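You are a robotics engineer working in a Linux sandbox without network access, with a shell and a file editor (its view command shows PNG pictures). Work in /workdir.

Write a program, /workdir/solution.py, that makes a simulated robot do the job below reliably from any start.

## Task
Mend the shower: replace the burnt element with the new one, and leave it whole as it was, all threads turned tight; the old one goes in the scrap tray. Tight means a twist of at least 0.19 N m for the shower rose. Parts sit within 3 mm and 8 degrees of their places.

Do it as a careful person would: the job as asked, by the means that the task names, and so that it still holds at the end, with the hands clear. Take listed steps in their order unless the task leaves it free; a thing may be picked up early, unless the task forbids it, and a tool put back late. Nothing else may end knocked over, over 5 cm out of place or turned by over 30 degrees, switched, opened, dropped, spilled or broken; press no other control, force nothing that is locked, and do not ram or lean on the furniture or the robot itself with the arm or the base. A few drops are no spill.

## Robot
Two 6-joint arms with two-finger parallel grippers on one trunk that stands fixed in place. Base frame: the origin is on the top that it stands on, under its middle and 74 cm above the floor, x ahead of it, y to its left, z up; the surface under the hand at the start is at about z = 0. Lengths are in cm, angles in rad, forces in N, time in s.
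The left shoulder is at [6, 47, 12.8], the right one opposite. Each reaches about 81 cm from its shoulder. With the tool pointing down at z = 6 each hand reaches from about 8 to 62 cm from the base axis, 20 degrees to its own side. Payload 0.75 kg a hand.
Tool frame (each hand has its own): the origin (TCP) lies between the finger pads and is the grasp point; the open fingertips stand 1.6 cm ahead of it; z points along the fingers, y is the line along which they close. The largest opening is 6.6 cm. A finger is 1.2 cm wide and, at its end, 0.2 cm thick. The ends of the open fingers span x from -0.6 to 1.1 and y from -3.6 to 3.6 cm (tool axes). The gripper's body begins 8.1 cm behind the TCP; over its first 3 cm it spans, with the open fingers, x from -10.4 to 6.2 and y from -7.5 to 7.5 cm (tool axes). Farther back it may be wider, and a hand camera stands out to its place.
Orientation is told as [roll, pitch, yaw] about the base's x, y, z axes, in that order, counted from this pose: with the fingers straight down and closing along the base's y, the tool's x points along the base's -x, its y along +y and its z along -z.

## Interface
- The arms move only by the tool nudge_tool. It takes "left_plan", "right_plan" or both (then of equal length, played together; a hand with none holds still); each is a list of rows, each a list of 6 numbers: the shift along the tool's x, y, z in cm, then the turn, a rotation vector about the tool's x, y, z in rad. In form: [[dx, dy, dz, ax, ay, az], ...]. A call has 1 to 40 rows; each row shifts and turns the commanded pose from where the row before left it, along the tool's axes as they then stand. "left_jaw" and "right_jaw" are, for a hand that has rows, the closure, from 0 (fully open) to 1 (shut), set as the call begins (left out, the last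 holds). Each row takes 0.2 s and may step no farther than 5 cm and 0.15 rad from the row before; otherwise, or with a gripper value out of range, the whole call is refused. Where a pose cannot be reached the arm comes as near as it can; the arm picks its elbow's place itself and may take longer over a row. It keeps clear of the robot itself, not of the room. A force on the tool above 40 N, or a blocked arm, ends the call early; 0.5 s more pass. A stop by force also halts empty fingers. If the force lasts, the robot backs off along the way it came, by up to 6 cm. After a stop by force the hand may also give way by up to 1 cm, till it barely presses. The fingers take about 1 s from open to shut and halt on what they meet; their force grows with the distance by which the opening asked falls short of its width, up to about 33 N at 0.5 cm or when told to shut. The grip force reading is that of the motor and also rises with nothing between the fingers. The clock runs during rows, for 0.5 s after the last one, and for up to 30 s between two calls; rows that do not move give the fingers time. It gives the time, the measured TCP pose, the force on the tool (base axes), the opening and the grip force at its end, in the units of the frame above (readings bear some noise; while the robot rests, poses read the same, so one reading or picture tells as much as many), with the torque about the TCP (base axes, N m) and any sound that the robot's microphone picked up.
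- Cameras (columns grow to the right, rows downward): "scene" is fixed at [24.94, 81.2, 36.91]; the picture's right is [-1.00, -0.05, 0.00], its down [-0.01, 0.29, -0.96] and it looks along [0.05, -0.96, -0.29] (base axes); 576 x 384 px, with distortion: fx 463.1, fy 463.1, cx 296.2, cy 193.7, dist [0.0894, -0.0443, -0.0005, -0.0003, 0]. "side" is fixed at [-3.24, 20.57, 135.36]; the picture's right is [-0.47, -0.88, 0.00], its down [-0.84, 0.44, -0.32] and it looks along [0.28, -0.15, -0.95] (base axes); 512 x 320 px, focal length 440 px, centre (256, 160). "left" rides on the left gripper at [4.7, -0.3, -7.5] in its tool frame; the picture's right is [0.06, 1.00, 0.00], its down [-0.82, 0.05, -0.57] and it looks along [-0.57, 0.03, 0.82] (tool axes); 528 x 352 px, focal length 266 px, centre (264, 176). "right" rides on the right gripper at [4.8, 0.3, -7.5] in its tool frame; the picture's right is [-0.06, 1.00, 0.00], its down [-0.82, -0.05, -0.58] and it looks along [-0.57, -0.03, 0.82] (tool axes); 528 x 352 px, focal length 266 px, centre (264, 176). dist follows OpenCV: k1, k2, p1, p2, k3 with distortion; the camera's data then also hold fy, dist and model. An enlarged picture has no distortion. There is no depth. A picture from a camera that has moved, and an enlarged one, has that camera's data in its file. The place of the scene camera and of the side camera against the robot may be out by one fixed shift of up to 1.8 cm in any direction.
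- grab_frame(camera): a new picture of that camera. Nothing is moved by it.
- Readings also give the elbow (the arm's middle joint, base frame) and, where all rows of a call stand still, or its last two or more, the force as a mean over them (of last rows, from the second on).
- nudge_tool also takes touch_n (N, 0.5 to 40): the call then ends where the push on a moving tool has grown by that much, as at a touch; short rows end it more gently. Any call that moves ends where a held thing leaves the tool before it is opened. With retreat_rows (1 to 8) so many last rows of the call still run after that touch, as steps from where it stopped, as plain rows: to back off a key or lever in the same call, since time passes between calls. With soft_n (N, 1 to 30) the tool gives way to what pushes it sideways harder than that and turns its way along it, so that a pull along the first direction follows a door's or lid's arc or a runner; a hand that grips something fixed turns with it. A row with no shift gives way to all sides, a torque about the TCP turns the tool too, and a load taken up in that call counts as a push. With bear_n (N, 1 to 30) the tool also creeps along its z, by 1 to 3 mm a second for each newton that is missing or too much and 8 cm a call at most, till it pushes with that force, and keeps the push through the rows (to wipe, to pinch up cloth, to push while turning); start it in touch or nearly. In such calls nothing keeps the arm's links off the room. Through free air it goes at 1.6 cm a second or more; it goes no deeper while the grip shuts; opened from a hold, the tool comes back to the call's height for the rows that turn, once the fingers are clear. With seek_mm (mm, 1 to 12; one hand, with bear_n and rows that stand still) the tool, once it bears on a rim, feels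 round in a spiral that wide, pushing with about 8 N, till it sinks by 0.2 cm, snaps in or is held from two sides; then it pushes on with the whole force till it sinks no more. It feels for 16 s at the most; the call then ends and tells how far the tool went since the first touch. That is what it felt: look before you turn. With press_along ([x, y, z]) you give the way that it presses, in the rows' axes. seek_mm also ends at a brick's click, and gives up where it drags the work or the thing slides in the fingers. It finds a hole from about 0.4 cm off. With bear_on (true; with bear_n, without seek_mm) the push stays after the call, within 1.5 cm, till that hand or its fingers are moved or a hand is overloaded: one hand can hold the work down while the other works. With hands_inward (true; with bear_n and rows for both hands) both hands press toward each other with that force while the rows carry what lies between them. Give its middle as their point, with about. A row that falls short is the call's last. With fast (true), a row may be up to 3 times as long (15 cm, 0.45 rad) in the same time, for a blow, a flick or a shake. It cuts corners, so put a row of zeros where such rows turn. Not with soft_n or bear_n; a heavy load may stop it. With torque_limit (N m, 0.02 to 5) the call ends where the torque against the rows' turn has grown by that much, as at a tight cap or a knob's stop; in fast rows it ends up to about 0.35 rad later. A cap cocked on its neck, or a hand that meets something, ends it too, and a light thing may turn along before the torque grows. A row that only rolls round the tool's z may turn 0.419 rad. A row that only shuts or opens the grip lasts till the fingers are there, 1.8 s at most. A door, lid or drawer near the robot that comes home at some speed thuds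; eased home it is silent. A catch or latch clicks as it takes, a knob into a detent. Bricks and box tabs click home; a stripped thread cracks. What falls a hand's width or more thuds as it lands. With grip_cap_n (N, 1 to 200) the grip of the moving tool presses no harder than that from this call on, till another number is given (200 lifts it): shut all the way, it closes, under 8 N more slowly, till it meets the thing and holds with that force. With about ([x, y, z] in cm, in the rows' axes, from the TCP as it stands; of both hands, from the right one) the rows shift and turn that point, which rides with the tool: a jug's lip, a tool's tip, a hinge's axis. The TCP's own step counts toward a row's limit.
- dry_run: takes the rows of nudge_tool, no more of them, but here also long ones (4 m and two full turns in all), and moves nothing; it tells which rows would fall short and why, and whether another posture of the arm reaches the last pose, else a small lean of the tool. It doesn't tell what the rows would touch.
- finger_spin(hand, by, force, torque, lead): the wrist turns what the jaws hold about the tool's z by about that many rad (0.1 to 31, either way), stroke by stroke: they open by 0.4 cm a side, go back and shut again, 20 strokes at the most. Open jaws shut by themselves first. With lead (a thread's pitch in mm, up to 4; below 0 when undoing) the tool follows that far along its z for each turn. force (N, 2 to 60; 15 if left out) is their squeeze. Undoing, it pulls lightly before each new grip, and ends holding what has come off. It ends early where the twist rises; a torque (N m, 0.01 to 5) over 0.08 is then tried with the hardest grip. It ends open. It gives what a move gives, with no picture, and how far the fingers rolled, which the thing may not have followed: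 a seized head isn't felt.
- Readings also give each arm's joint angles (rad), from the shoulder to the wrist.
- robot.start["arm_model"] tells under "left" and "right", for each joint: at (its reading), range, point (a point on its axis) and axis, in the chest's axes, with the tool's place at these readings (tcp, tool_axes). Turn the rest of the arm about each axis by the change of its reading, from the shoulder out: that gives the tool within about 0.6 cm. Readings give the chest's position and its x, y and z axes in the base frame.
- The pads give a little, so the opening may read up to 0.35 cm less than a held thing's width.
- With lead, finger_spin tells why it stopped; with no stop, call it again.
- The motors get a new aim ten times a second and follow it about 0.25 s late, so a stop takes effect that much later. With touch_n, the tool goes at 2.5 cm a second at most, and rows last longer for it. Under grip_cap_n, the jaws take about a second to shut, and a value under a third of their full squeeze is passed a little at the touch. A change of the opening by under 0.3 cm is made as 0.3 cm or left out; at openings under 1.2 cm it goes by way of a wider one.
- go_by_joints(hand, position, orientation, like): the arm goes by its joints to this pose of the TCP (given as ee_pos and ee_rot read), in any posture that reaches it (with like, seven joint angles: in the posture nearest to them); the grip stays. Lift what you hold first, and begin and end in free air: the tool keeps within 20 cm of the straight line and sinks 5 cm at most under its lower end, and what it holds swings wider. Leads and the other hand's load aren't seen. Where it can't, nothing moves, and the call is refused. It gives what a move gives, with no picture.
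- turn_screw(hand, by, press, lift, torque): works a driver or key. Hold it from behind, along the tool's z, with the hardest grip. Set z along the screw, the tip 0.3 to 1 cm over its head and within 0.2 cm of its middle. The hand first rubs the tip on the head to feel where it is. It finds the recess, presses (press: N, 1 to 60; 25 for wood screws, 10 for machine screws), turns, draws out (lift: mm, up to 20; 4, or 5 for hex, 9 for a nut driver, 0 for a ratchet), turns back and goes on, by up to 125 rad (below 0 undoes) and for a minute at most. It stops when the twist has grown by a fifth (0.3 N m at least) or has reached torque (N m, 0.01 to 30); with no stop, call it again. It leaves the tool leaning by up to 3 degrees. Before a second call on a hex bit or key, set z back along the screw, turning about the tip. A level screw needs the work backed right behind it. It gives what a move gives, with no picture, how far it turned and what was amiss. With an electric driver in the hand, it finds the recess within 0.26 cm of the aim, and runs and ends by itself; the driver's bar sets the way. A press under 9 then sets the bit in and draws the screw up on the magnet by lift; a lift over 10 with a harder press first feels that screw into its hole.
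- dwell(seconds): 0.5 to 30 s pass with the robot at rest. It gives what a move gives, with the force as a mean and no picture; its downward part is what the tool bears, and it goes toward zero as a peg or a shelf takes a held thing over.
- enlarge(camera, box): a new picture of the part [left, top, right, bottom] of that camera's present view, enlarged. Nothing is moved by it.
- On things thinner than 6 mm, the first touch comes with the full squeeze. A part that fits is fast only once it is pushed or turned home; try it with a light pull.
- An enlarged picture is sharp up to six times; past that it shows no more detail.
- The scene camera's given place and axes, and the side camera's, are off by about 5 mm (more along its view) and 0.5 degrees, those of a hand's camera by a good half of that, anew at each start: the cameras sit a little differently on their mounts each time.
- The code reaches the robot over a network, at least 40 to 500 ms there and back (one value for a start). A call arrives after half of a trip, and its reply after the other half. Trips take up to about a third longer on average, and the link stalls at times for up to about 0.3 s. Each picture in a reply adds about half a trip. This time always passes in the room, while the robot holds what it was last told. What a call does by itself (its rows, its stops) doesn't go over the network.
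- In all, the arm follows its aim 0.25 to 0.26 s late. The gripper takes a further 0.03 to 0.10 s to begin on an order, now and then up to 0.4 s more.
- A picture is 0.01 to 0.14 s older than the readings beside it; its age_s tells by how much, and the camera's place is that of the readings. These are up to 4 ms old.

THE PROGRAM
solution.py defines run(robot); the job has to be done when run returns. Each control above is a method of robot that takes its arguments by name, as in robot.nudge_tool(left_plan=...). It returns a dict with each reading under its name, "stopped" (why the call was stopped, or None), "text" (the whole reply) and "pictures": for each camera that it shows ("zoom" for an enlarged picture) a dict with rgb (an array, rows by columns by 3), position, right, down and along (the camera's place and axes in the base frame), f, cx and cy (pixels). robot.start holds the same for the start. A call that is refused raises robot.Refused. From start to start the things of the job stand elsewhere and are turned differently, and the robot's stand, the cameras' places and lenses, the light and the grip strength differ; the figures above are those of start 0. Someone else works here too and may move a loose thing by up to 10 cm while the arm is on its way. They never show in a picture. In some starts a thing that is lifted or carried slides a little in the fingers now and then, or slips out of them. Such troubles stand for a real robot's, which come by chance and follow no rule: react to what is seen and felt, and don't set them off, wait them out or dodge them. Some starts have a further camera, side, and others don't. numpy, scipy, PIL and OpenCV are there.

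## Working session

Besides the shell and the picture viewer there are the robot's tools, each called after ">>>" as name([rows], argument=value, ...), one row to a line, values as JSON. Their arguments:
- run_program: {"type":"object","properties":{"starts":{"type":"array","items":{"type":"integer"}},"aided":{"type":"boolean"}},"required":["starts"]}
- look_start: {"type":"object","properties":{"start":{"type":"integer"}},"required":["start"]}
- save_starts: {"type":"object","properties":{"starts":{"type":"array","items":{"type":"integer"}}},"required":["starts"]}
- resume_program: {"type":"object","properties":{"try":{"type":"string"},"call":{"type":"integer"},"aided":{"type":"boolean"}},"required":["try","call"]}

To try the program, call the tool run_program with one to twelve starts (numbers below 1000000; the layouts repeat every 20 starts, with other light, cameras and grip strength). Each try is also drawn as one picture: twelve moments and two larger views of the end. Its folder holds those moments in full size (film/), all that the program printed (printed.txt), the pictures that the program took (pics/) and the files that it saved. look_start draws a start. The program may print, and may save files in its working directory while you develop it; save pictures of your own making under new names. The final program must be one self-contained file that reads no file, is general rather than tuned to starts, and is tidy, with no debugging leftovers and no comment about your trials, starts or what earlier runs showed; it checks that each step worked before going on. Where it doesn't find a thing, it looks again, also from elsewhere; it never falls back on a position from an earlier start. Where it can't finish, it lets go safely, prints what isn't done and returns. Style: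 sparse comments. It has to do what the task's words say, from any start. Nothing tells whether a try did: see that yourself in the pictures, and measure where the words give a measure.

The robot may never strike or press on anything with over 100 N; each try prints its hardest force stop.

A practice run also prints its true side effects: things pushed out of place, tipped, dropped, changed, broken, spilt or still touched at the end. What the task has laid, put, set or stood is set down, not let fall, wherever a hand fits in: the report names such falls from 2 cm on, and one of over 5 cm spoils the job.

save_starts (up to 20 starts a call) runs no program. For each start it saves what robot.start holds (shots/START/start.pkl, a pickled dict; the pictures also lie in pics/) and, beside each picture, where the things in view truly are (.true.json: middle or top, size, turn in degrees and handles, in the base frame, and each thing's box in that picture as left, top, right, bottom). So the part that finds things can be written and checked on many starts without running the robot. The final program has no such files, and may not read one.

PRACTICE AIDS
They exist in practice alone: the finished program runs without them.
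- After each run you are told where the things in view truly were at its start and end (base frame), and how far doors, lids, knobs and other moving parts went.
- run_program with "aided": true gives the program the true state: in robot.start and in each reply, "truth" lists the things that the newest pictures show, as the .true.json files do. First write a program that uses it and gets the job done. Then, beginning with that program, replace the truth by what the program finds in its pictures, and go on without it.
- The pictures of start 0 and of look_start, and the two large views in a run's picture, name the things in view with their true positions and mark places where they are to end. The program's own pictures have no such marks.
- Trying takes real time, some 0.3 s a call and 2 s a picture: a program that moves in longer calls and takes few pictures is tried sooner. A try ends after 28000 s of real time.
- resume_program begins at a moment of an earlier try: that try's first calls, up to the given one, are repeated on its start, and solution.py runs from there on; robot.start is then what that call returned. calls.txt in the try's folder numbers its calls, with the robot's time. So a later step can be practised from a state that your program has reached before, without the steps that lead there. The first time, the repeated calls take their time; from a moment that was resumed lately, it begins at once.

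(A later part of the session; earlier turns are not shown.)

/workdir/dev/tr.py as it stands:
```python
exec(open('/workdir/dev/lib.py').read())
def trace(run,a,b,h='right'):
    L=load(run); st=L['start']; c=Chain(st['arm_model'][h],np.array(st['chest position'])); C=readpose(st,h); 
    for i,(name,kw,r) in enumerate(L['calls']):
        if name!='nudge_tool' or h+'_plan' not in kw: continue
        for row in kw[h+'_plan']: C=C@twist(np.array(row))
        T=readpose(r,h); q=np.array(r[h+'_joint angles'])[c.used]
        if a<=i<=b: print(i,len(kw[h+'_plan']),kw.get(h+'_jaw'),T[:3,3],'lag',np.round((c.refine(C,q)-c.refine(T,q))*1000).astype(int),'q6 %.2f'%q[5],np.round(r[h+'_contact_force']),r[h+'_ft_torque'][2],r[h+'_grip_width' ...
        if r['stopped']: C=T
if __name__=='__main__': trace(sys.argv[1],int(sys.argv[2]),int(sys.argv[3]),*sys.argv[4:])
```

```bash
cd /workdir; sed -n 225,300p runs/044_start547/trace.txt | cut -c1-240; cat runs/044_start547/printed.txt | tail -30 | cut -c1-240
```

```text
415 > rose_sits right
417 see_shower  sup 0.79 n 208 at [ 36.49 -15.69   0.05] off [-0.055 -0.012  0.048  0.002 -0.002  0.003]
417 rose_sits  sup 0.76 n 153 at [ 36.55 -15.71   7.6 ] off [ 0.009 -0.025  0.097  0.009 -0.015 -0.   ]
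trouble: lost the cup 242
trouble: something is in the way of the right hand 277
real 644 s
```

View /workdir/runs/044_start547/film.png

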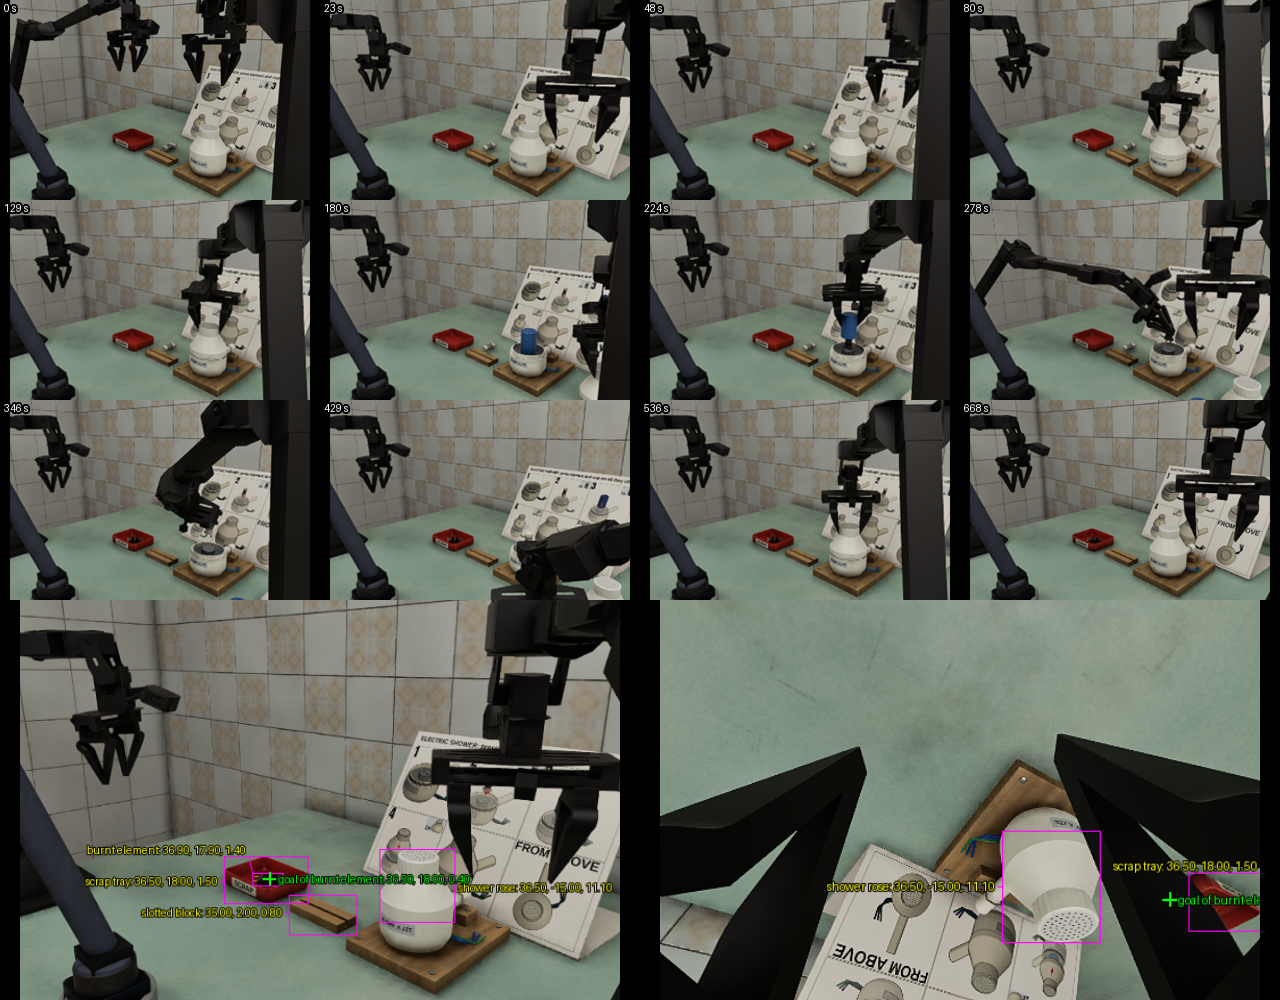

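```bash
cd /workdir && awk '$1>=232 && $1<=300' runs/044_start547/trace.txt | cut -c1-220; python dev/tr.py 044_start547 262 290 2>&1 | cut -c1-240
```

```text
232 > measure right 
232 > check_grip right
233 check_grip new element sup 0.42 n 97 at [ 36.76 -15.69   8.76] off [ 0.234 -0.009  0.043  0.001 -0.015  0.024]
233 check_grip new element sup 0.48 n 97 at [ 36.85 -15.66   8.77] off 
233 < check_grip 0.0 [ 2.206 -0.015  2.312  2.764 -0.046 -1.471]
234 see_shower  sup 0.80 n 119 at [ 36.53 -15.68  -0.02] off [-0.021 -0.008 -0.019 -0.001  0.003 -0.   ]
234 < measure [-0.027 -0.011 -0.047  0.003  0.007  0.002] 
234 > let_go right 
240 > put_cup_back
240 > stand_up cup
240 > take right cup 
242 spot cup sup 0.06 n 143 at [ 25.53 -32.12   0.73] off [ 1.797  0.119  0.695  0.005  0.001 -0.   ]
242 TROUBLE lost the cup
242 > free_hands
242 > regain cup
242 > find cup
242 > inspect cup  
244 spot cup sup 0.29 n 82 at [ 31.51 -34.69   1.82] off 
244 spot cup sup 0.25 n 124 at [ 30.8  -32.49   3.65] off 
246 spot cup sup 0.16 n 146 at [ 31.29 -29.79   3.21] off 
246 spot cup sup 0.39 n 120 at [ 28.67 -38.3    5.61] off 
246 < inspect 0.0 
246 > sweep 
263 > inspect cup  
266 spot cup sup 0.74 n 141 at [ 13.6  -32.58  -0.4 ] off 
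266 spot cup sup 0.18 n 122 at [ 13.66 -37.18   2.1 ] off 
267 < inspect 1.0 
267 > put_cup_back
267 > stand_up cup
267 > take right cup 
269 spot cup sup 0.86 n 143 at [ 13.72 -32.54  -0.14] off [ 0.115  0.034  0.263  0.003 -0.002 -0.   ]
273 !! right row 2 (row 2: the arm would meet the robot's body; short by 0.6 cm and 0.0 rad)  [-1.4 -3.8 10.1] 6.59
277 TROUBLE something is in the way of the right hand
277 > free_hands
277 > put_cup_back
277 > stand_up cup
277 > take right cup 
279 spot cup sup 0.78 n 143 at [ 13.72 -32.54  -0.19] off [ 0.002  0.006 -0.058 -0.001  0.002  0.001]
284 !! right row 2 (row 2: the arm would meet the robot's body; short by 0.4 cm and 0.0 rad)  [-3.6 -3.7 10.3] 6.59
289 > check_grip right
290 check_grip cup sup 0.85 n 109 at [ 13.86 -32.45   3.25] off [-0.076 -0.062  0.148  0.007 -0.001  0.   ]
290 < check_grip 1.0 [ 1.383  0.03   5.051  1.091 -2.604 -0.173]
290 > fit right    
290 > enter right    
292 > measure right 
292 > check_grip right
293 check_grip cup sup 0.84 n 109 at [ 36.54 -15.7   14.55] off [-0.001 -0.024 -0.017 -0.005  0.001  0.   ]
293 < check_grip 1.0 [ 1.406  0.014  5.062  1.089 -2.601 -0.18 ]
294 see_shower  sup 0.71 n 108 at [ 36.56 -15.66   0.08] off [ 0.016  0.012  0.084 -0.001 -0.002  0.   ]
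294 < measure [-0.018 -0.046  6.899 -0.009  0.007  0.001] 
297 > measure right 
297 > check_grip right
298 check_grip cup sup 0.86 n 110 at [ 36.46 -15.65  11.52] off [-0.019 -0.004  0.009 -0.001  0.     0.   ]
298 < check_grip 1.0 [ 1.418  0.024  5.048  1.089 -2.601 -0.18 ]
299 see_shower  sup 0.78 n 106 at [ 36.52 -15.68   0.01] off [-0.03  -0.002  0.006 -0.002  0.003  0.001]
299 < measure [-0.083  0.012  3.91  -0.001  0.002  0.   ] 
264 5 None [ 13.87 -33.57  12.7 ] lag [16  6  4  1 -9 19] q6 -0.08 [7. 8. 5.] -0.04 6.59  
267 5 None [ 12.23 -33.3    8.72] lag [ 29  13   4 -11  -7  45] q6 0.58 [4. 9. 5.] -0.11 6.59  
269 3 None [ 12.58 -32.98   7.72] lag [27 28  4 -9 -5 44] q6 0.57 [-2. -5. 10.] -0.11 6.59  
270 3 None [ 12.75 -32.66   6.45] lag [14 26  4 -4 -5 26] q6 0.59 [-2. -4. 11.] -0.12 6.59  
271 3 None [ 13.05 -32.72   5.58] lag [19 30  0 -2 -7 30] q6 0.58 [-4. -3.  8.] -0.04 6.59  
272 3 None [ 13.07 -32.7    5.47] lag [  9  63   7  -3 -47  38] q6 0.58 [-1. -4. 10.] -0.03 6.59  
273 3 None [ 12.79 -32.98   6.72] lag [ 10  46  -7   2 -43  26] q6 0.59 [  3.   2. -12.] 0.1 6.59  
274 3 None [ 12.44 -33.22   7.75] lag [ 11  47 -11   0 -35  29] q6 0.58 [  4.   2. -11.] 0.09 6.59  
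275 3 None [ 12.28 -33.44   9.02] lag [ 18  37  -5  -4 -36  41] q6 0.58 [  4.   3. -11.] 0.07 6.59  
276 3 None [ 11.85 -33.63  10.14] lag [  1  39  -5   8 -34  19] q6 0.63 [  4.   4. -10.] 0.07 6.59  
277 2 None [ 12.18 -33.11   9.05] lag [  1  61   8   7 -47  23] q6 0.59 [-4. -3.  9.] -0.07 6.59  
279 3 None [ 12.35 -32.87   8.21] lag [  5  61   8   1 -43  30] q6 0.58 [-4. -4. 10.] -0.08 6.59  
280 3 None [ 12.77 -32.79   7.25] lag [ 18  60   5  -7 -38  47] q6 0.56 [-3. -3. 10.] -0.06 6.59  
281 3 None [ 12.89 -32.61   6.48] lag [  9  62   7  -2 -43  35] q6 0.59 [-4. -3. 10.] -0.04 6.59  
282 3 None [ 13.05 -32.54   5.67] lag [ 15  69   3  -9 -44  39] q6 0.58 [ 2. -3.  9.] -0.1 6.59  
283 3 None [ 13.24 -32.57   5.26] lag [ 21  84   8 -24 -71  60] q6 0.56 [-4. -4. 10.] -0.15 6.59  
284 6 1.0 [ 13.27 -32.55   5.22] lag [ 11  82   7  -9 -68  40] q6 0.58 [ 0. -1. 10.] -0.13 4.1  
285 3 None [ 13.28 -32.5    6.13] lag [  6  61  -5  -2 -62  27] q6 0.58 [  3.   3. -12.] 0.13 4.1  
286 3 None [ 13.3  -32.45   6.96] lag [  4  59  -5   4 -59  20] q6 0.56 [  4.   3. -12.] 0.11 4.1  
287 3 None [ 13.08 -32.51   7.52] lag [ 14  61  -4  -8 -58  40] q6 0.53 [  1.   3. -12.] 0.06 4.1  
288 3 None [ 13.17 -32.35   8.5 ] lag [  0  45   1   1 -57  20] q6 0.56 [  4.   3. -11.] 0.03 4.1  
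290 17 None [ 36.35 -15.21  20.06] lag [  2  26  15  -2 -35  11] q6 -0.04 [2. 3. 8.] -0.02 4.1  
```

```bash
cd /workdir && cat src/d_room.py src/e_arm.py
```

```text
# ---------------------------------------------------------------- what the hands must keep clear of

def lattice(low, high, spacing):
    axes = [np.linspace(a, b, int((b - a) / spacing) + 2) for a, b in zip(low, high)]
    return np.stack(np.meshgrid(*axes), -1).reshape(-1, len(axes))


HOUSING = np.vstack([lattice((-4, -7.5, -11), (3, 7.5, -8.1), 3), lattice((-10.4, -3, -12), (-4, 3, -8.1), 3),
                     lattice((3, -3, -11), (6.2, 3, -7.5), 3)])
FINGER = np.array([(x, y, 1.6 - back) for back in (0, 1, 2, 3.5, 5, 6.5, 8)
                   for x in (-0.4 - 0.37 * back, 0.6 + 0.2 * back) for y in (0.1 * back, 0.17 + 0.45 * back)])


def hand_points(opening):
    finger = FINGER + Y * opening / 2
    return np.vstack([HOUSING, finger, finger * [1, -1, 1]])


def post(centre, radius, top):
    def distance(points):
        sides = np.c_[np.linalg.norm(points[:, :2] - centre[:2], axis=1) - radius, points[:, 2] - top]
        return np.linalg.norm(np.maximum(sides, 0), axis=1) + np.minimum(sides.max(1), 0)
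    return distance


def slab(pose, low, high):
    def distance(points):
        local = apply(inv(pose), points)
        sides = np.maximum(np.subtract(low, local), local - high)
        return np.linalg.norm(np.maximum(sides, 0), axis=1) + np.minimum(sides.max(1), 0)
    return distance


def cloud(centres, radius):
    tree = cKDTree(centres)
    return lambda points: tree.query(points)[0] - radius


class Room:
    """Named solids, each a function from points to their distances."""

    def __init__(self):
        self.solids = {'table': lambda points: points[:, 2], 'trunk': post(np.zeros(2), 5.5, 45)}

    def distance(self, points, but=()):
        return min(solid(points).min() for name, solid in self.solids.items() if name not in but)


class TableMap:
    """The cells of the table top that some picture has shown bare."""

    CELL, BOUNDS = 0.4, np.array([[0.0, -52, 0], [64, 48, 5]])
    PLACES = BOUNDS[0] + CELL * np.indices((160, 250, 1))[..., 0].transpose(1, 2, 0)

    def __init__(self):
        self.bare = np.zeros(self.PLACES.shape[:2], bool)

    def note(self, view, bare):
        pixels, local = view.project(self.PLACES), apply(inv(view.pose), self.PLACES)
        steep = np.linalg.norm(local, axis=-1) < 1.8 * view.pose[2, 3]
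        shown = (local[..., 2] > 1) & view.shows(pixels)
        self.bare |= steep & shown & (view.sample(bare * np.float32(1), pixels) > 0.9)

    def room_around(self, known=(), smallest=1.2):
        """A function that gives the free radius round points, known solids and smaller spots left aside."""
        free, places = self.bare.copy(), self.PLACES.reshape(-1, 3) + Z
        for solid, rim in known:
            free |= (solid(places) < rim).reshape(free.shape)
        free = ndimage.grey_closing(free, round(smallest / self.CELL), mode='nearest')
        radius = ndimage.distance_transform_edt(np.pad(free, 1))[1:-1, 1:-1] * self.CELL
        return lambda points: ndimage.map_coordinates(radius, (points - self.BOUNDS[0]).T[:2] / self.CELL, order=1)

    def clutter(self, known, height=2.0):
        """A solid for the low things that stand wherever the table was not seen bare."""
        room = self.room_around(known)
        return lambda points: np.hypot(room(points), np.maximum(points[:, 2] - height, 0))


# ---------------------------------------------------------------- how far the tools are from their readings

def cross_matrix(v):
    return np.cross(np.eye(3), v)


def lever(arm):
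    """Maps a shift and a turn about one point to those of another point, arm away from it."""
    M = np.eye(6)
    M[:3, 3:] = -cross_matrix(arm)
    return M


def both(R):
    return np.kron(np.eye(2), R)


class Bias:
    """A Gaussian process over the tools' reading errors, fed by sightings of the fixed shower."""

    LOCAL = np.array([0.08] * 3 + [0.005] * 3) ** 2
    DRIFT = np.array([0.05] * 3 + [0.003] * 3) ** 2
    NOISE = np.array([0.015] * 3 + [0.002] * 3) ** 2
    SHOWER = np.array([1.5, 1.5, 0, 0, 0, 0.04])

    def __init__(self):
        self.shower, self.sightings, self.weights = None, [], None

    def effects(self, arm, q):
        """How the shower's place and each arm's flaws show in this tool's pose."""
        T = arm.chain.forward(q)
        wrist = T[:3, :3] @ rot(-arm.chain.roll_sense * q[5] * Z)
        own = np.hstack([arm.chain.jacobian(q) * [0.025, 0.025, 0.025, 0.05, 0.03, 0.05],
                         np.eye(6)[:, :3] * 0.6, both(wrist)[:, 3:] * 0.025,
                         both(T[:3, :3]) * ([0.06] * 3 + [0.006] * 3)])
        return np.hstack([lever(T[:3, 3] - self.shower[:3, 3]) * self.SHOWER,
                          own * (arm.hand == 'left'), own * (arm.hand == 'right')])

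    def kinship(self, arm, q, number):
        """Covariance with each sighting of what the flaws leave unexplained."""
        near = np.exp(-0.5 * (((self.postures - q) / [0.5, 0.4, 0.5, 0.6, 0.6, 2.5]) ** 2).sum(1))
        recent = np.exp(-abs(np.arange(len(near)) - number) / 2)
        return (near * (self.hands == arm.hand))[:, None] * (self.LOCAL + self.DRIFT * recent[:, None])

    def add(self, arm, fit):
        """fit is the shower as seen while the arm stands where it is."""
        if self.shower is None:
            self.shower = frame(fit.pose[:3, 3] * [1, 1, 0], rot(Z * heading(fit.pose[:3, 0])))
        tool = inv(fit.pose) @ arm.pose
        to_tool = lever(tool[:3, 3])
        self.sightings.append((arm, arm.q, arm.read, tool, 6 * to_tool @ np.linalg.inv(fit.information) @ to_tool.T))
        self.sightings = self.sightings[:12] + self.sightings[12:][-30:]
        self.update()

    def update(self):
        arms, postures, reads, tools, doubts = zip(*self.sightings)
        self.hands, self.postures = np.array([arm.hand for arm in arms]), np.array(postures)
        R, effects = both(self.shower[:3, :3]), np.vstack(list(map(self.effects, arms, postures)))
        K = effects @ effects.T
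        for i, (arm, q, doubt) in enumerate(zip(arms, postures, doubts)):
            K[6 * i:6 * i + 6] += np.hstack([np.diag(k) for k in self.kinship(arm, q, i)])
            K[6 * i:6 * i + 6, 6 * i:6 * i + 6] += R @ doubt @ R.T + np.diag(self.NOISE)
        errors = [offset(read, self.shower @ tool) for read, tool in zip(reads, tools)]
        self.weights = np.linalg.solve(K, np.concatenate(errors)).reshape(-1, 6)
        self.flaws = effects.T @ self.weights.ravel()

    def recentre(self):
        """Puts the shower where the sightings so far say that it stands."""
        self.shower = moved(self.shower, -self.SHOWER * self.flaws[:6])
        self.update()

    def at(self, arm, q):
        if self.weights is None:
            return np.zeros(6)
        local = self.kinship(arm, q, len(self.weights) - 1) * self.weights
        return self.effects(arm, q) @ self.flaws + local.sum(0)


# ---------------------------------------------------------------- an arm

FULL_OPENING, BLOCKED = 6.6, 19
LIFTS = [(0.1, 0), (0, 0.1), (0.1, 0.1), (0.2, 0.1), (0.1, 0.2), (0.2, 0.2), (0.3, 0.3), (0.45, 0.45)]


class Arm:
    """Moves one arm by its joints, taking up their play, and closes the loop on the readings."""

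    PLAY = np.array([0.003, 0.015, 0.007, 0.004, 0.004, 0.003])
    STIFFNESS = np.array([50.0, 280.0, 250.0, 14.0, 45.0, 12.0]) * 100

    def __init__(self, robot, hand, bias, room):
        self.robot, self.hand, self.bias, self.room = robot, hand, bias, room
        self.chain = Chain(robot.start['arm_model'][hand], np.array(robot.start['chest position']))
        self.sound, self.held, self.table_tint = None, None, 0.0
        self.take(robot.start)
        self.aim, self.slack, self.strain = self.q, np.zeros(6), np.zeros(6)
        self.given_mount = self.mount = inv(self.read) @ camera_pose(robot.start['pictures'][hand])

    def take(self, reply):
        self.opening, self.force, self.torque = (
            np.array(reply[f'{self.hand}_{key}'], float) for key in ('grip_width', 'contact_force', 'ft_torque'))
        axes = Rotation.from_euler('xyz', reply[f'{self.hand}_ee_rot']).as_matrix() @ TOOL_DOWN
        self.read = frame(reply[f'{self.hand}_ee_pos'], axes)
        self.q = self.chain.refine(self.read, np.array(reply[f'{self.hand}_joint angles'])[self.chain.used])
        self.stopped = reply.get('stopped') or next((reply[key] for key in reply if 'out of reach' in key), None)
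        self.sound = ([self.sound] + re.findall('snap|pop', str(reply.get('heard'))))[-1]

    @property
    def pose(self):
        """Where the tool truly is, as far as known."""
        return moved(self.read, self.bias.at(self, self.q))

    def joints_for(self, pose):
        q = self.chain.inverse(moved(pose, -self.bias.at(self, self.q)))
        for _ in range(2):
            q = None if q is None else self.chain.inverse(moved(pose, -self.bias.at(self, q)))
        return q

    def command(self, aims, pace=1.0, jaw=None, rest=1, **options):
        """Leads the aim through these joint angles."""
        poses = [self.chain.forward(self.aim)]
        for a, b in zip([self.aim] + aims, aims):
            fine = [self.chain.forward(a + (b - a) * s) for s in np.linspace(0, 1, 9)]
            moves = np.array([offset(u, v) for u, v in zip(fine, fine[1:])])
            size = 8 * max(np.linalg.norm(moves[:, :3], axis=1).max() / 4,
                           np.linalg.norm(moves[:, 3:], axis=1).max() / 0.14)
            count = int(size / pace) + 1
            poses += [self.chain.forward(a + (b - a) * (k + 1) / count) for k in range(count)]
        rows = [untwist(inv(a) @ b).tolist() for a, b in zip(poses, poses[1:])] + [[0.0] * 6] * rest
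        if jaw is not None:
            options[f'{self.hand}_jaw'] = jaw
        before, change = self.q, (aims[-1] - self.aim if aims else 0)
        self.aim = self.aim + change
        for first in range(0, len(rows), 40):
            self.take(self.robot.nudge_tool(**{f'{self.hand}_plan': rows[first:first + 40]}, **options))
            if self.stopped:
                self.aim, self.slack, self.strain = self.q, self.PLAY * [0, 1, 1, 0, 0, 0], np.zeros(6)
            if self.held and self.opening < 0.6 * self.held.width:
                thing, self.held = self.held, None
                thing.last_seen = apply(self.pose @ thing.grip, thing.middle)
                raise Lost(thing)
            if self.stopped:
                return False
        lag = self.slack + self.strain + change - (self.q - before)
        self.slack = np.clip(lag, -self.PLAY, self.PLAY)
        self.strain = lag - self.slack
        return True

    def step(self, dq, **options):
        """Turns the joints by dq, the play taken up first."""
        sense = np.clip(dq / 0.002, -1, 1)
        take_up = abs(sense) * (np.sign(dq) * self.PLAY - self.slack)
        return self.command([self.aim + take_up, self.aim + take_up + dq], **options)

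    def facing(self, point):
        """The azimuth of a point as seen from the shoulder."""
        return heading(point - self.chain.shoulder)

    def body(self, q, opening):
        """Points on the hand and its load, and along the middle of the wrist and forearm."""
        T, _, joints = self.chain.links(q)
        T = moved(T, self.bias.at(self, q))
        limbs = np.vstack([np.linspace(apply(T, -14 * Z), joints[4], 3), np.linspace(joints[4], joints[2], 8)])
        load = [apply(self.held.grip, self.held.points)] if self.held else []
        return apply(T, np.vstack([hand_points(opening)] + load)), limbs

    def gap(self, q, opening=None, but=()):
        """How far the arm and what it holds are from the things in the room."""
        hand, limbs = self.body(q, self.opening if opening is None else opening)
        but = (self.hand, *but)
        return min(self.room.distance(hand, but), self.room.distance(limbs, but) - 5)

    def stand(self):
        """Enters the arm, as it stands, among the things that the other one avoids."""
        self.room.solids[self.hand] = cloud(np.vstack(self.body(self.q, self.opening)), 5)

    def reaches(self, pose, gap=None, margin=0.03, **options):
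        q = self.joints_for(pose)
        return q is not None and self.chain.margin(q) > margin and (gap is None or self.gap(q, **options) > gap)

    def route(self, goal):
        """Joint angles to go through so that the arm keeps clear on its way to the goal."""
        ends = [(self.chain.forward(q)[:3, 3], self.gap(q) - 0.3) for q in (self.q, goal)]

        def clear(a, b, gap):
            for q in np.linspace(a, b, int(np.abs((b - a) * [30, 30, 25, 12, 12, 6]).max()) + 3)[1:]:
                place = self.chain.forward(q)[:3, 3]
                wanted = min(gap, *(has + 0.15 * length(place - end) for end, has in ends))
                if self.chain.margin(q) < -0.05 or self.gap(q) < wanted:
                    return False
            return True

        def raised(q, by):
            return q - by * np.array([0, 1, 0, 0, 0, 0])

        start, chance = self.q, np.random.default_rng(0)
        out, back = (self.chain.refine(self.chain.forward(q) @ frame(-5 * Z), q) for q in (start, goal))
        ways = [[]] + [[raised(start, a), raised(goal, b)] for a, b in LIFTS]
        ways += [[out, raised(out, a), raised(back, b), back] for a, b in LIFTS]
        for k in range(60):
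            between = start + (goal - start) * chance.choice([0, 0.5, 1], 6) + chance.normal(0, 0.005 * k, 6)
            ways.append([raised(start, 0.15), raised(between, 0.25), raised(goal, 0.15)])
        for gap, way in itertools.product((2.5, 1.2, 0.3), ways):
            if all(clear(a, b, gap) for a, b in zip([start] + way, way + [goal])):
                return way + [goal]
        raise Blocked(f'no clear way for the {self.hand} arm')

    def travel(self, pose, pace=1.0, **options):
        """Goes to a pose through free air."""
        for _ in range(3):
            goal = self.joints_for(pose)
            if goal is None:
                raise Blocked(f'the {self.hand} arm cannot reach a pose')
            way, lead = self.route(goal), self.aim - self.q - self.slack
            last = np.sign(goal - ([self.q] + way)[-2]) * self.PLAY
            arrived = self.command([q + lead for q in way[:-1]] + [goal + lead + last], pace, **options)
            self.strain = np.zeros(6)
            if arrived and np.abs(self.q - goal).max() < 0.08:
                return
        raise Blocked(f'the {self.hand} arm is held up on its way')

    def correction(self, pose):
        """The joint change toward a nearby pose; small ones spare the sticky shoulder."""
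        miss = offset(self.pose, pose)
        dq = self.chain.refine(moved(self.read, miss), self.q) - self.q
        if abs(dq[1]) < 0.004 and self.slack[1] * np.sign(dq[1]) < 0.7 * self.PLAY[1]:
            weights = np.array([1, 1, 1, 4, 4, 4.0])
            J = self.chain.jacobian(self.q) * weights[:, None] * [1, 0, 1, 1, 1, 1]
            dq = np.linalg.solve(J.T @ J + 0.5 * np.eye(6), J.T @ (miss * weights))
        return dq

    def steer(self, pose, pace=1.0):
        """One step toward a nearby pose; tells whether the way was free."""
        self.strain = np.zeros(6)
        free = self.step(self.correction(pose), pace=pace)
        if self.force[2] > BLOCKED and pose[2, 3] < self.pose[2, 3]:
            self.ease()
            return False
        return free

    def settle(self, pose, within, tries):
        """Homes in on a nearby pose in free air; its height matters less."""
        for _ in range(tries):
            miss = offset(self.pose, pose)
            if length(miss[:3] * [1, 1, 0.45]) < within and length(miss[3:]) < 0.02 + within / 12:
                break
            if not self.steer(pose):
                break

    def slide(self, pose, stride=1.0):
        """Goes straight to a pose, stride by stride, steering back onto the line."""
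        start = self.pose
        way = offset(start, pose)
        count = int(max(length(way[:3]), 15 * length(way[3:])) / stride) + 1
        return all(self.steer(moved(start, way * (k + 1) / count), 0.3) for k in range(count))

    def push(self, force, pace=0.1):
        """Adds this force, in N, to what the tool presses with, and hardly tilts it."""
        return self.step(self.chain.jacobian(self.q)[:3].T @ force / self.STIFFNESS, pace=pace)

    def shift(self, by, pace=0.1):
        """Moves the aim straight on by this much, whatever holds the tool back."""
        return self.step(self.chain.refine(shifted(self.chain.forward(self.aim), by), self.aim) - self.aim, pace=pace)

    def roll_to(self, angle, **options):
        """Turns the last joint alone; angles grow clockwise as seen along the fingers."""
        return self.step(np.eye(6)[5] * (self.chain.roll_sense * angle - self.q[5]), **options)

    @property
    def roll(self):
        return self.chain.roll_sense * self.q[5]

    def ease(self, share=1.0):
        """Takes off what the tool presses with, or a share of it."""
        return self.command([self.aim - share * (self.strain + self.slack)], pace=0.3)

    def open(self, width=FULL_OPENING):
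        return self.command([], jaw=float(np.clip(1 - width / FULL_OPENING, 0, 1)), rest=3, grip_cap_n=200)

    def shut(self, force=200):
        self.command([], jaw=1.0, rest=6, grip_cap_n=force)
        return float(self.opening)

    def look(self, points=None, border=12):
        """A picture from the hand's camera, enlarged on these points."""
        if points is None:
            picture = self.robot.grab_frame(camera=self.hand)['pictures'][self.hand]
        else:
            whole = View(self.robot.start['pictures'][self.hand], self.pose @ self.mount)
            pixels, size = whole.project(points), np.array([whole.width, whole.height])
            low, high = np.clip(pixels.min(0) - border, 0, size), np.clip(pixels.max(0) + border, 0, size)
            half = size / 2 * np.clip(((high - low) / size).max(), 0.17, 1)
            middle = np.clip((low + high) / 2, half, size - half)
            box = [int(round(v)) for v in (*(middle - half), *(middle + half))]
            picture = self.robot.enlarge(camera=self.hand, box=box)['pictures']['zoom']
        self.read = camera_pose(picture) @ inv(self.given_mount)
        self.q = self.chain.refine(self.read, self.q, 1)
        view = View(picture, self.pose @ self.mount, self.table_tint)
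        hide_fingers(view, self.pose, self.opening)
        return view

    def vantage(self, target, distance, azimuth, tilt):
        """A pose from which the camera sees the target past the fingers and their load, about as asked."""
        swing, sight = wrap(self.facing(target) - azimuth), unit(Z - 0.31 * X + 0.5 * Y * bool(self.held))
        changes = sorted(lattice((0, -3, -1), (4, 3, 2), 1.01), key=lambda change: abs(change) @ [1, 1.1, 1.3])
        for elbow, (turn, steeper, farther) in itertools.product((0.85, 0.65), changes):
            axes = tool_axes(azimuth + swing * turn / 4, tilt - 0.3 + 0.15 * steeper)
            pose = frame(target - axes @ (self.mount[:3, 3] + distance * (1 + 0.12 * farther) * sight), axes)
            if self.reaches(pose, 2.5) and self.joints_for(pose)[2] > elbow:
                return pose
        return None

    def calibrate(self):
        """Finds how the camera sits on the hand from the outline of the fingers."""
        picture = self.robot.enlarge(camera=self.hand, box=[114, 70, 414, 270])['pictures']['zoom']
        given = self.given_mount = inv(self.read) @ camera_pose(picture)
        depths = [frame(given[:3, 2] * depth) for depth in np.arange(-1.8, 1.9, 0.2)]
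        fit = locate(View(picture, given), fingers_model(self.opening), depths, 1.4,
                     [0.5] * 3 + [0.005] * 3, prior=np.eye(4))
        self.mount = inv(fit.pose) @ given if fit.support > 0.7 else given
        self.table_tint += np.median(self.look().tint()[:80].reshape(-1, 2), 0)
        return fit.support > 0.85
```

```bash
cd /workdir && cat src/f_things.py src/g_bench.py
```

```text
# ---------------------------------------------------------------- the loose things

WHITE, BLUE, RED, SOOT = (0.12, 0.03), (-0.38, 0.48), (1.0, 0.0), (0.28, 0.03)  # tints, counted from the table's


class Thing:
    """pose is its place in the room, grip its place in the tool that holds it, seat its place in the shower.

    rests are groups of poses in which it may lie on a top; it is gripped where it is width wide, hold above its foot.
    """

    def __init__(self, name, tint, shape, corners, points, rests, width=0.0, hold=0.0, seat=0.0):
        self.name, self.tint, self.shape, self.points, self.rests = name, tint, shape, points, rests
        self.low, self.high = np.array(corners, float)
        self.middle, self.size = (self.low + self.high) / 2, self.high - self.low
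        self.width, self.hold, self.seat = width, hold, frame(Z * seat)
        self.round = self.size[0] == self.size[1]
        self.pose = self.grip = self.last_seen = None
        self.done = False

    @property
    def upright(self):
        return self.pose[2, 2] > 0.8

    @property
    def on_edge(self):
        """Whether an element lies with one pin above the other."""
        return not self.round and abs(self.pose[2, 1]) > 0.7

    def resting(self, place, height=0.0):
        """Its rests with its middle over this place, on a top of this height."""
        return [[shifted(rest, (place - apply(rest, self.middle)) * [1, 1, 0] + height * Z) for rest in group]
                for group in self.rests]

    def laid(self, axes):
        """The pose nearest to these axes in which it lies on the table, its middle over the origin."""
        rest = min((rest for group in self.resting(np.zeros(3)) for rest in group if rest[2, 2] < 0.5),
                   key=lambda rest: angle_between(rest[:3, 2], axes[:, 2]) + abs(abs(rest[2, 1]) - abs(axes[2, 1])))
        return frame(rest[:3, 3], turn_onto(axes[:, 2], rest[:3, 2]) @ axes)

    def solid(self):
        if self.round and self.upright:
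            return post(self.pose[:3, 3], self.high[0], self.pose[2, 3] + self.high[2])
        return slab(self.pose, self.low, self.high)

    def tinted(self, tints, slack=0.0):
        return np.linalg.norm(tints - self.tint, axis=-1) < 0.15 + 0.25 * length(self.tint) + slack

    def looks_right(self, view, pose):
        """Whether the picture has its colour where it would be in this pose."""
        body = view.project(apply(pose, self.middle + self.size * lattice(-np.ones(3), np.ones(3), 0.3) / 4))
        body = body[view.shows(body)]
        if not len(body) or not self.tinted(np.median(view.sample(view.tint(), body), 0)):
            return False
        pale = np.percentile(view.sample(view.rgb, body).mean(-1), 80) > 60
        return self.tint not in (WHITE, SOOT) or pale == (self.tint == WHITE)


def lying(height, count, dip=0.0, roll=0.0):
    """Poses on the side, the foot's middle at this height and the top dipped by an angle."""
    turns = np.arange(count) * 2 * np.pi / count
    return [frame(Z * height, rot(Z * turn) @ rot(-Y * (np.pi / 2 + dip)) @ rot(Z * roll)) for turn in turns]


def make_element(name, tint):
    corners = (-0.95, -1.3, -PIN_LENGTH), (0.95, 1.3, CORE[-1][1])
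    on_edge, flat = lying(1.33, 40, 0.08, np.pi / 2), lying(0.95, 40)
    return Thing(name, tint, ELEMENT_SHAPE, corners, lattice(*corners, 3), [on_edge, flat], 1.9, 2.5, PEDESTAL_TOP)


def make_round(name, tint, shape, profile, hold, seat):
    (radius, rim), narrow, top = profile[1], profile[-2][0], profile[-1][1]
    dip = np.arctan2(radius - narrow, top - rim)
    rests = [[np.eye(4)], lying(radius * np.cos(dip) + rim * np.sin(dip), 24, dip)]
    points = np.vstack([ring(r, z, 12)[:, :3] for r, z in profile])
    corners = (-radius, -radius, 0), (radius, radius, top)
    return Thing(name, tint, shape, corners, points, rests, 2 * narrow, hold, seat)


def make_tray():
    turns = [frame(axes=rot(Z * turn)) for turn in np.arange(18) * np.pi / 18]
    return Thing('scrap tray', RED, TRAY_SHAPE, TRAY, lattice(*TRAY, 3), [turns])


# ---------------------------------------------------------------- looking and finding

HOMES = {'left': frame((18, 32, 22), tool_axes(-0.9)), 'right': frame((24, -34, 22), tool_axes(0.6))}
SWEEPS = {'right': [(17, -22), (30, -27), (43, -25), (17, -2), (38, 0)], 'left': [(19, 14), (31, 20), (44, 12)]}


class Bench:
    """What is known of the things on the table, and the looking that finds it out."""

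    def __init__(self, robot):
        self.bias, self.room, self.table = Bias(), Room(), TableMap()
        self.left, self.right = (Arm(robot, hand, self.bias, self.room) for hand in ('left', 'right'))
        self.rose = make_round('rose', WHITE, ROSE_SHAPE, ROSE, 6.9, SEAT)
        self.cup = make_round('cup', BLUE, CUP_SHAPE, CUP, 4.6, FLOOR)
        self.burnt, self.new = make_element('burnt element', SOOT), make_element('new element', WHITE)
        self.tray = make_tray()
        self.things = [self.rose, self.cup, self.burnt, self.new, self.tray]
        self.seated, self.busy, self.blobs = [self.burnt, self.cup, self.rose], None, []
        for arm in (self.left, self.right):
            self.room.solids[arm.hand + ' base'] = post(arm.chain.shoulder, 12, 5)

    @property
    def shower(self):
        return self.bias.shower

    def record(self, thing, pose):
        thing.pose = pose
        self.room.solids.pop(thing.name, None)
        if pose is not None:
            self.room.solids[thing.name] = thing.solid()
            thing.last_seen = apply(pose, thing.middle)

    def record_shower(self):
        at = self.shower
        self.room.solids.update(board=slab(at, BOARD[0] - Z, BOARD[1]), body=post(at[:3, 3], 5.05, NECK_TOP),
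                                pipe=slab(at, (0, -2.8, 0), (16, 2.8, 6.4)))
        for part in self.seated:
            self.record(part, at @ part.seat)
        self.record_leaflet()

    def record_leaflet(self):
        """Enters the sloping space behind the shower, but for where the table was seen bare."""
        slope = slab(self.shower @ frame(15 * X, rot(0.63 * Y)), (0, -40, -20), (30, 32, 33))
        room = self.table.room_around(smallest=7)
        self.room.solids['leaflet'] = lambda points: np.maximum(slope(points), room(points) - 0.5)

    def use(self, arm):
        """Sends the other arm home."""
        if self.busy not in (None, arm):
            self.rest(self.busy)
        self.busy = arm
        return arm

    def rest(self, arm):
        arm.travel(HOMES[arm.hand])
        arm.stand()

    def visit(self, arm, target, distance, azimuth, tilt):
        pose = self.use(arm).vantage(np.array(target, float), distance, azimuth, tilt)
        if pose is not None:
            with contextlib.suppress(Blocked):
                arm.travel(pose)
                return True
        return False

    def shower_shape(self, arm, only=None):
        """The shower with its parts, as the hand's load covers it; with only, the edges of that part alone."""
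        shape = BASE_SHAPE if only is None else BASE_SHAPE.blank() + only.shape.at(only.seat)
        for part in self.seated:
            shown = only is None and part is not self.burnt
            shape += (part.shape if shown else part.shape.blank()).at(part.seat)
        if arm.held:
            shape += arm.held.shape.blank().at(inv(self.shower) @ arm.pose @ arm.held.grip)
        return shape

    def see_shower(self, arm, view=None):
        """Corrects the arm's idea of where it is by a sight of the shower."""
        view = view or arm.look()
        known = sum(sighting[0] is arm for sighting in self.bias.sightings)
        spread = [1] * 3 + [0.05] * 3 if known < 2 else [0.25] * 3 + [0.01] * 3
        fit = locate(view, self.shower_shape(arm), [self.shower], 5 if known < 1 else 1.2, spread)
        if fit.support > 0.55 and fit.count > 40:
            self.bias.add(arm, fit)
            view.pose = arm.pose @ arm.mount
        return fit.support > 0.55

    def find_shower(self):
        arm, whole = self.right, self.shower_shape(self.right)
        round_part = ROSE_SHAPE.at(self.rose.seat)
        for target in [(31, -10), (31, -24), (31, 4), (20, -10), (42, -12), (20, -24)]:
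            if not self.visit(arm, (*target, 6), 32, arm.facing(np.array([*target, 0])), 0.55):
                continue
            view = arm.look()
            places = [frame((*place, 0)) for place in lattice(np.subtract(target, 12), np.add(target, 12), 7)]
            for rose in search_outline(view, round_part, places, 5, 3):
                turns = [rose @ frame(axes=rot(Z * angle)) for angle in np.arange(36) * np.pi / 18]
                fit = locate(view, whole, turns, 2, [1.5] * 3 + [0.06] * 3, 2)
                if fit.support > 0.7 and fit.count > 100:
                    self.bias.add(arm, fit)
                    self.bias.recentre()
                    return
        raise Trouble('the shower was not found')

    def survey(self):
        """Calibrates the cameras, finds the shower, learns the arms' errors from it and maps the table."""
        self.room.solids['unseen'] = slab(np.eye(4), (8, -40, 0), (70, 40, 15))
        self.right.stand()
        for arm in (self.left, self.right):
            self.rest(arm)
            for shift in (Y, -Y, X, None):
                if arm.calibrate():
                    break
                if shift is None:
                    raise Trouble(f'the {arm.hand} camera does not show its fingers')
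                arm.travel(shifted(HOMES[arm.hand], 7 * shift))
            self.rest(arm)
        self.find_shower()
        self.room.solids['unseen'] = slab(np.eye(4), (8, -40, 0), (70, 40, 3))
        for arm, views in ((self.right, [(0.5, 0.7, 27), (-0.7, 0.7, 27), (-0.4, 0.4, 24), (0.2, 1.0, 23)]),
                           (self.left, [(0, 0.8, 32), (0.35, 1.0, 27), (-0.3, 1.05, 25)])):
            seen = 0
            for swing, tilt, distance in views:
                self.record_shower()
                middle = apply(self.shower, 7 * Z)
                if self.visit(arm, middle, distance, arm.facing(middle) + swing, tilt):
                    seen += self.see_shower(arm)
                    self.bias.recentre()
            if seen < 2:
                raise Trouble(f'the {arm.hand} camera does not show the shower')
        self.record_shower()
        self.sweep()

    def scan(self, arm):
        """Adds a picture to the table map, and lists the unexplained blobs in it by their tints."""
        view = arm.look()
        for thing in self.things:
            if thing.pose is not None or thing is arm.held:
                view.hide(apply(arm.pose @ thing.grip if thing is arm.held else thing.pose, thing.points), 2)
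        bare, tints = view.bare(), view.tint()
        self.table.note(view, bare)
        view.hide(apply(self.shower, lattice(*BOARD, 30)), 3)
        view.hide(apply(self.shower, np.vstack([ring(5.1, z, 16)[:, :3] for z in (2, NECK_TOP)])), 3)
        for thing in self.things:
            mask = ~bare & ~view.hidden & thing.tinted(tints, 0.1)
            labels, count = ndimage.label(ndimage.binary_opening(mask, np.ones((6, 6))))
            for label in range(1, count + 1):
                middle = np.argwhere(labels == label).mean(0)[::-1]
                place, ray = view.on_plane(middle, thing.size.min() / 2), view.rays(middle)
                area = (labels == label).sum() * (ray @ view.pose[:3, 2]) / view.scale_at(place) ** 2
                if ray[2] < -0.6 and in_box(place, *TableMap.BOUNDS):
                    self.blobs.append((thing.name, place, area))

    def sweep(self, swing=0.0):
        """Maps the table anew."""
        self.table, self.blobs = TableMap(), []
        for arm in sorted((self.left, self.right), key=lambda arm: arm is not self.busy):
            for target in SWEEPS[arm.hand]:
                azimuth = swing * arm.facing(np.array([*target, 0]))
                if self.visit(arm, (*target, 0), 33, azimuth, 0.25):
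                    self.scan(arm)
        self.record_clutter()

    def record_clutter(self):
        known = [(self.room.solids['board'], 1.5), (self.room.solids['body'], 3)]
        known += [(thing.solid(), 1.2) for thing in self.things if thing.pose is not None]
        self.room.solids['unseen'] = self.table.clutter(known)
        self.record_leaflet()

    def over_shower(self, place, rim=0.0):
        return length(apply(inv(self.shower), place)[:2]) < NECK_OUTER + rim

    def perches(self, thing, place):
        """Groups of poses in which the thing may have come to rest near this place."""
        if thing is self.tray:
            return thing.resting(place)
        if place[2] > SEAT:
            seat, across = shifted(self.shower @ thing.seat, 0.5 * Z), thing.resting(place, NECK_TOP)[-1]
            tipped = [[pose @ frame(thing.middle, rot(Y * tip)) @ frame(-thing.middle) for pose in across[::2]]
                      for tip in (0.3, -0.3)]
            return [[seat], across] + tipped
        tops = [0.0] + [BOARD[1, 2]] * bool(self.room.solids['board'](place[None])[0] < 2)
        return [group for top in tops for group in thing.resting(place, top)]

    def spot(self, arm, thing, groups, reach, enough=0.7):
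        """Looks for the thing near these groups of poses from where the arm stands."""
        span = lattice(-np.ones(3), np.ones(3), 3) * [1, 1, 0.5] * (thing.size.max() / 2 + reach)
        view, fits = arm.look(apply(groups[0][0], thing.middle) + span, 0), []
        if arm.held:
            view.hide(apply(arm.pose @ arm.held.grip, arm.held.points), 3)
        for poses in groups:
            if (thing.round or len(poses) == 1) and reach > 2:
                shifts = 0.7 * reach * lattice((-1, -1), (1, 1), 2)
                poses = [shifted(pose, [*by, 0]) for pose in poses for by in shifts]
            upward, level_top = abs(poses[0][2, :3]), poses[0][2, 3] < SEAT - 2
            turns = (0.02 if level_top else 0.15) + 0.15 * upward + 0.15 * Z * (upward[2] < 0.5)
            shape = TOPPLED_ROSE_SHAPE if thing is self.rose and upward[2] < 0.8 else thing.shape
            fits.append(locate(view, shape, poses, reach, np.r_[[0.6] * 3, turns]))
        fits = [fit for fit in fits if fit.support > enough and fit.count > 40 and thing.looks_right(view, fit.pose)]
        if fits:
            self.record(thing, max(fits, key=lambda fit: fit.support).pose)
        return bool(fits)

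    def inspect(self, thing, place, reach, arms=None):
        """Takes a close look for the thing at this place."""
        for arm in arms or sorted((self.left, self.right), key=lambda arm: length(place - arm.chain.shoulder)):
            for swing, tilt in ((0, 0.25), (-0.6, 0.45)):
                if not self.visit(arm, place, 5 + 1.5 * (thing.size.max() + reach), arm.facing(place) + swing, tilt):
                    break
                if self.spot(arm, thing, self.perches(thing, place), reach):
                    self.scan(arm)
                    self.record_clutter()
                    return True
            else:
                return False
        return False

    def likely_places(self, thing):
        """Places to look for a thing, with how far it may be from them: the likeliest first."""
        area, top = thing.size.prod() / thing.size.min(), apply(self.shower, (NECK_TOP + 1) * Z)
        if thing.last_seen is not None:
            if self.over_shower(thing.last_seen, 2):
                yield top, 3
            else:
                yield thing.last_seen * [1, 1, 0] + Z, 5
        for swing in (0.0, 1.0):
            if swing or thing.last_seen is not None:
                self.sweep(swing)
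            tried = [other.solid() for other in self.things if other.pose is not None]
            tried += [self.room.solids[name] for name in ('trunk', 'leaflet', 'left base', 'right base')]
            for name, place, size in sorted(self.blobs, key=lambda blob: abs(np.log(blob[2] / area))):
                if name == thing.name and 0.2 < size / area < 6 and all(solid(place[None]) > 0.6 for solid in tried):
                    tried.append(post(place, 2.8, 2))
                    yield place, 2 + abs(size - area) ** 0.5 / 2
        if thing.last_seen is not None:
            for place in ring(9, 1, 6, centre=thing.last_seen[:2])[:, :3]:
                yield place, 5
        if self.tray.pose is not None:
            yield self.tray.pose[:3, 3] + Z, 4
        for place in apply(self.shower, lattice((-6, -7, 3), (10, 7, 3), 12)[::2]):
            yield place, 4.5
        yield top, 3

    def find(self, thing):
        """Finds a thing whose place is not known, or no longer."""
        self.record(thing, None)
        if thing.last_seen is not None:
            self.room.solids['astray'] = post(thing.last_seen, 14, thing.size.max())
        found = any(self.inspect(thing, place, reach) for place, reach in self.likely_places(thing))
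        self.room.solids.pop('astray', None)
        if not found:
            raise Trouble(f'the {thing.name} was not found')
```

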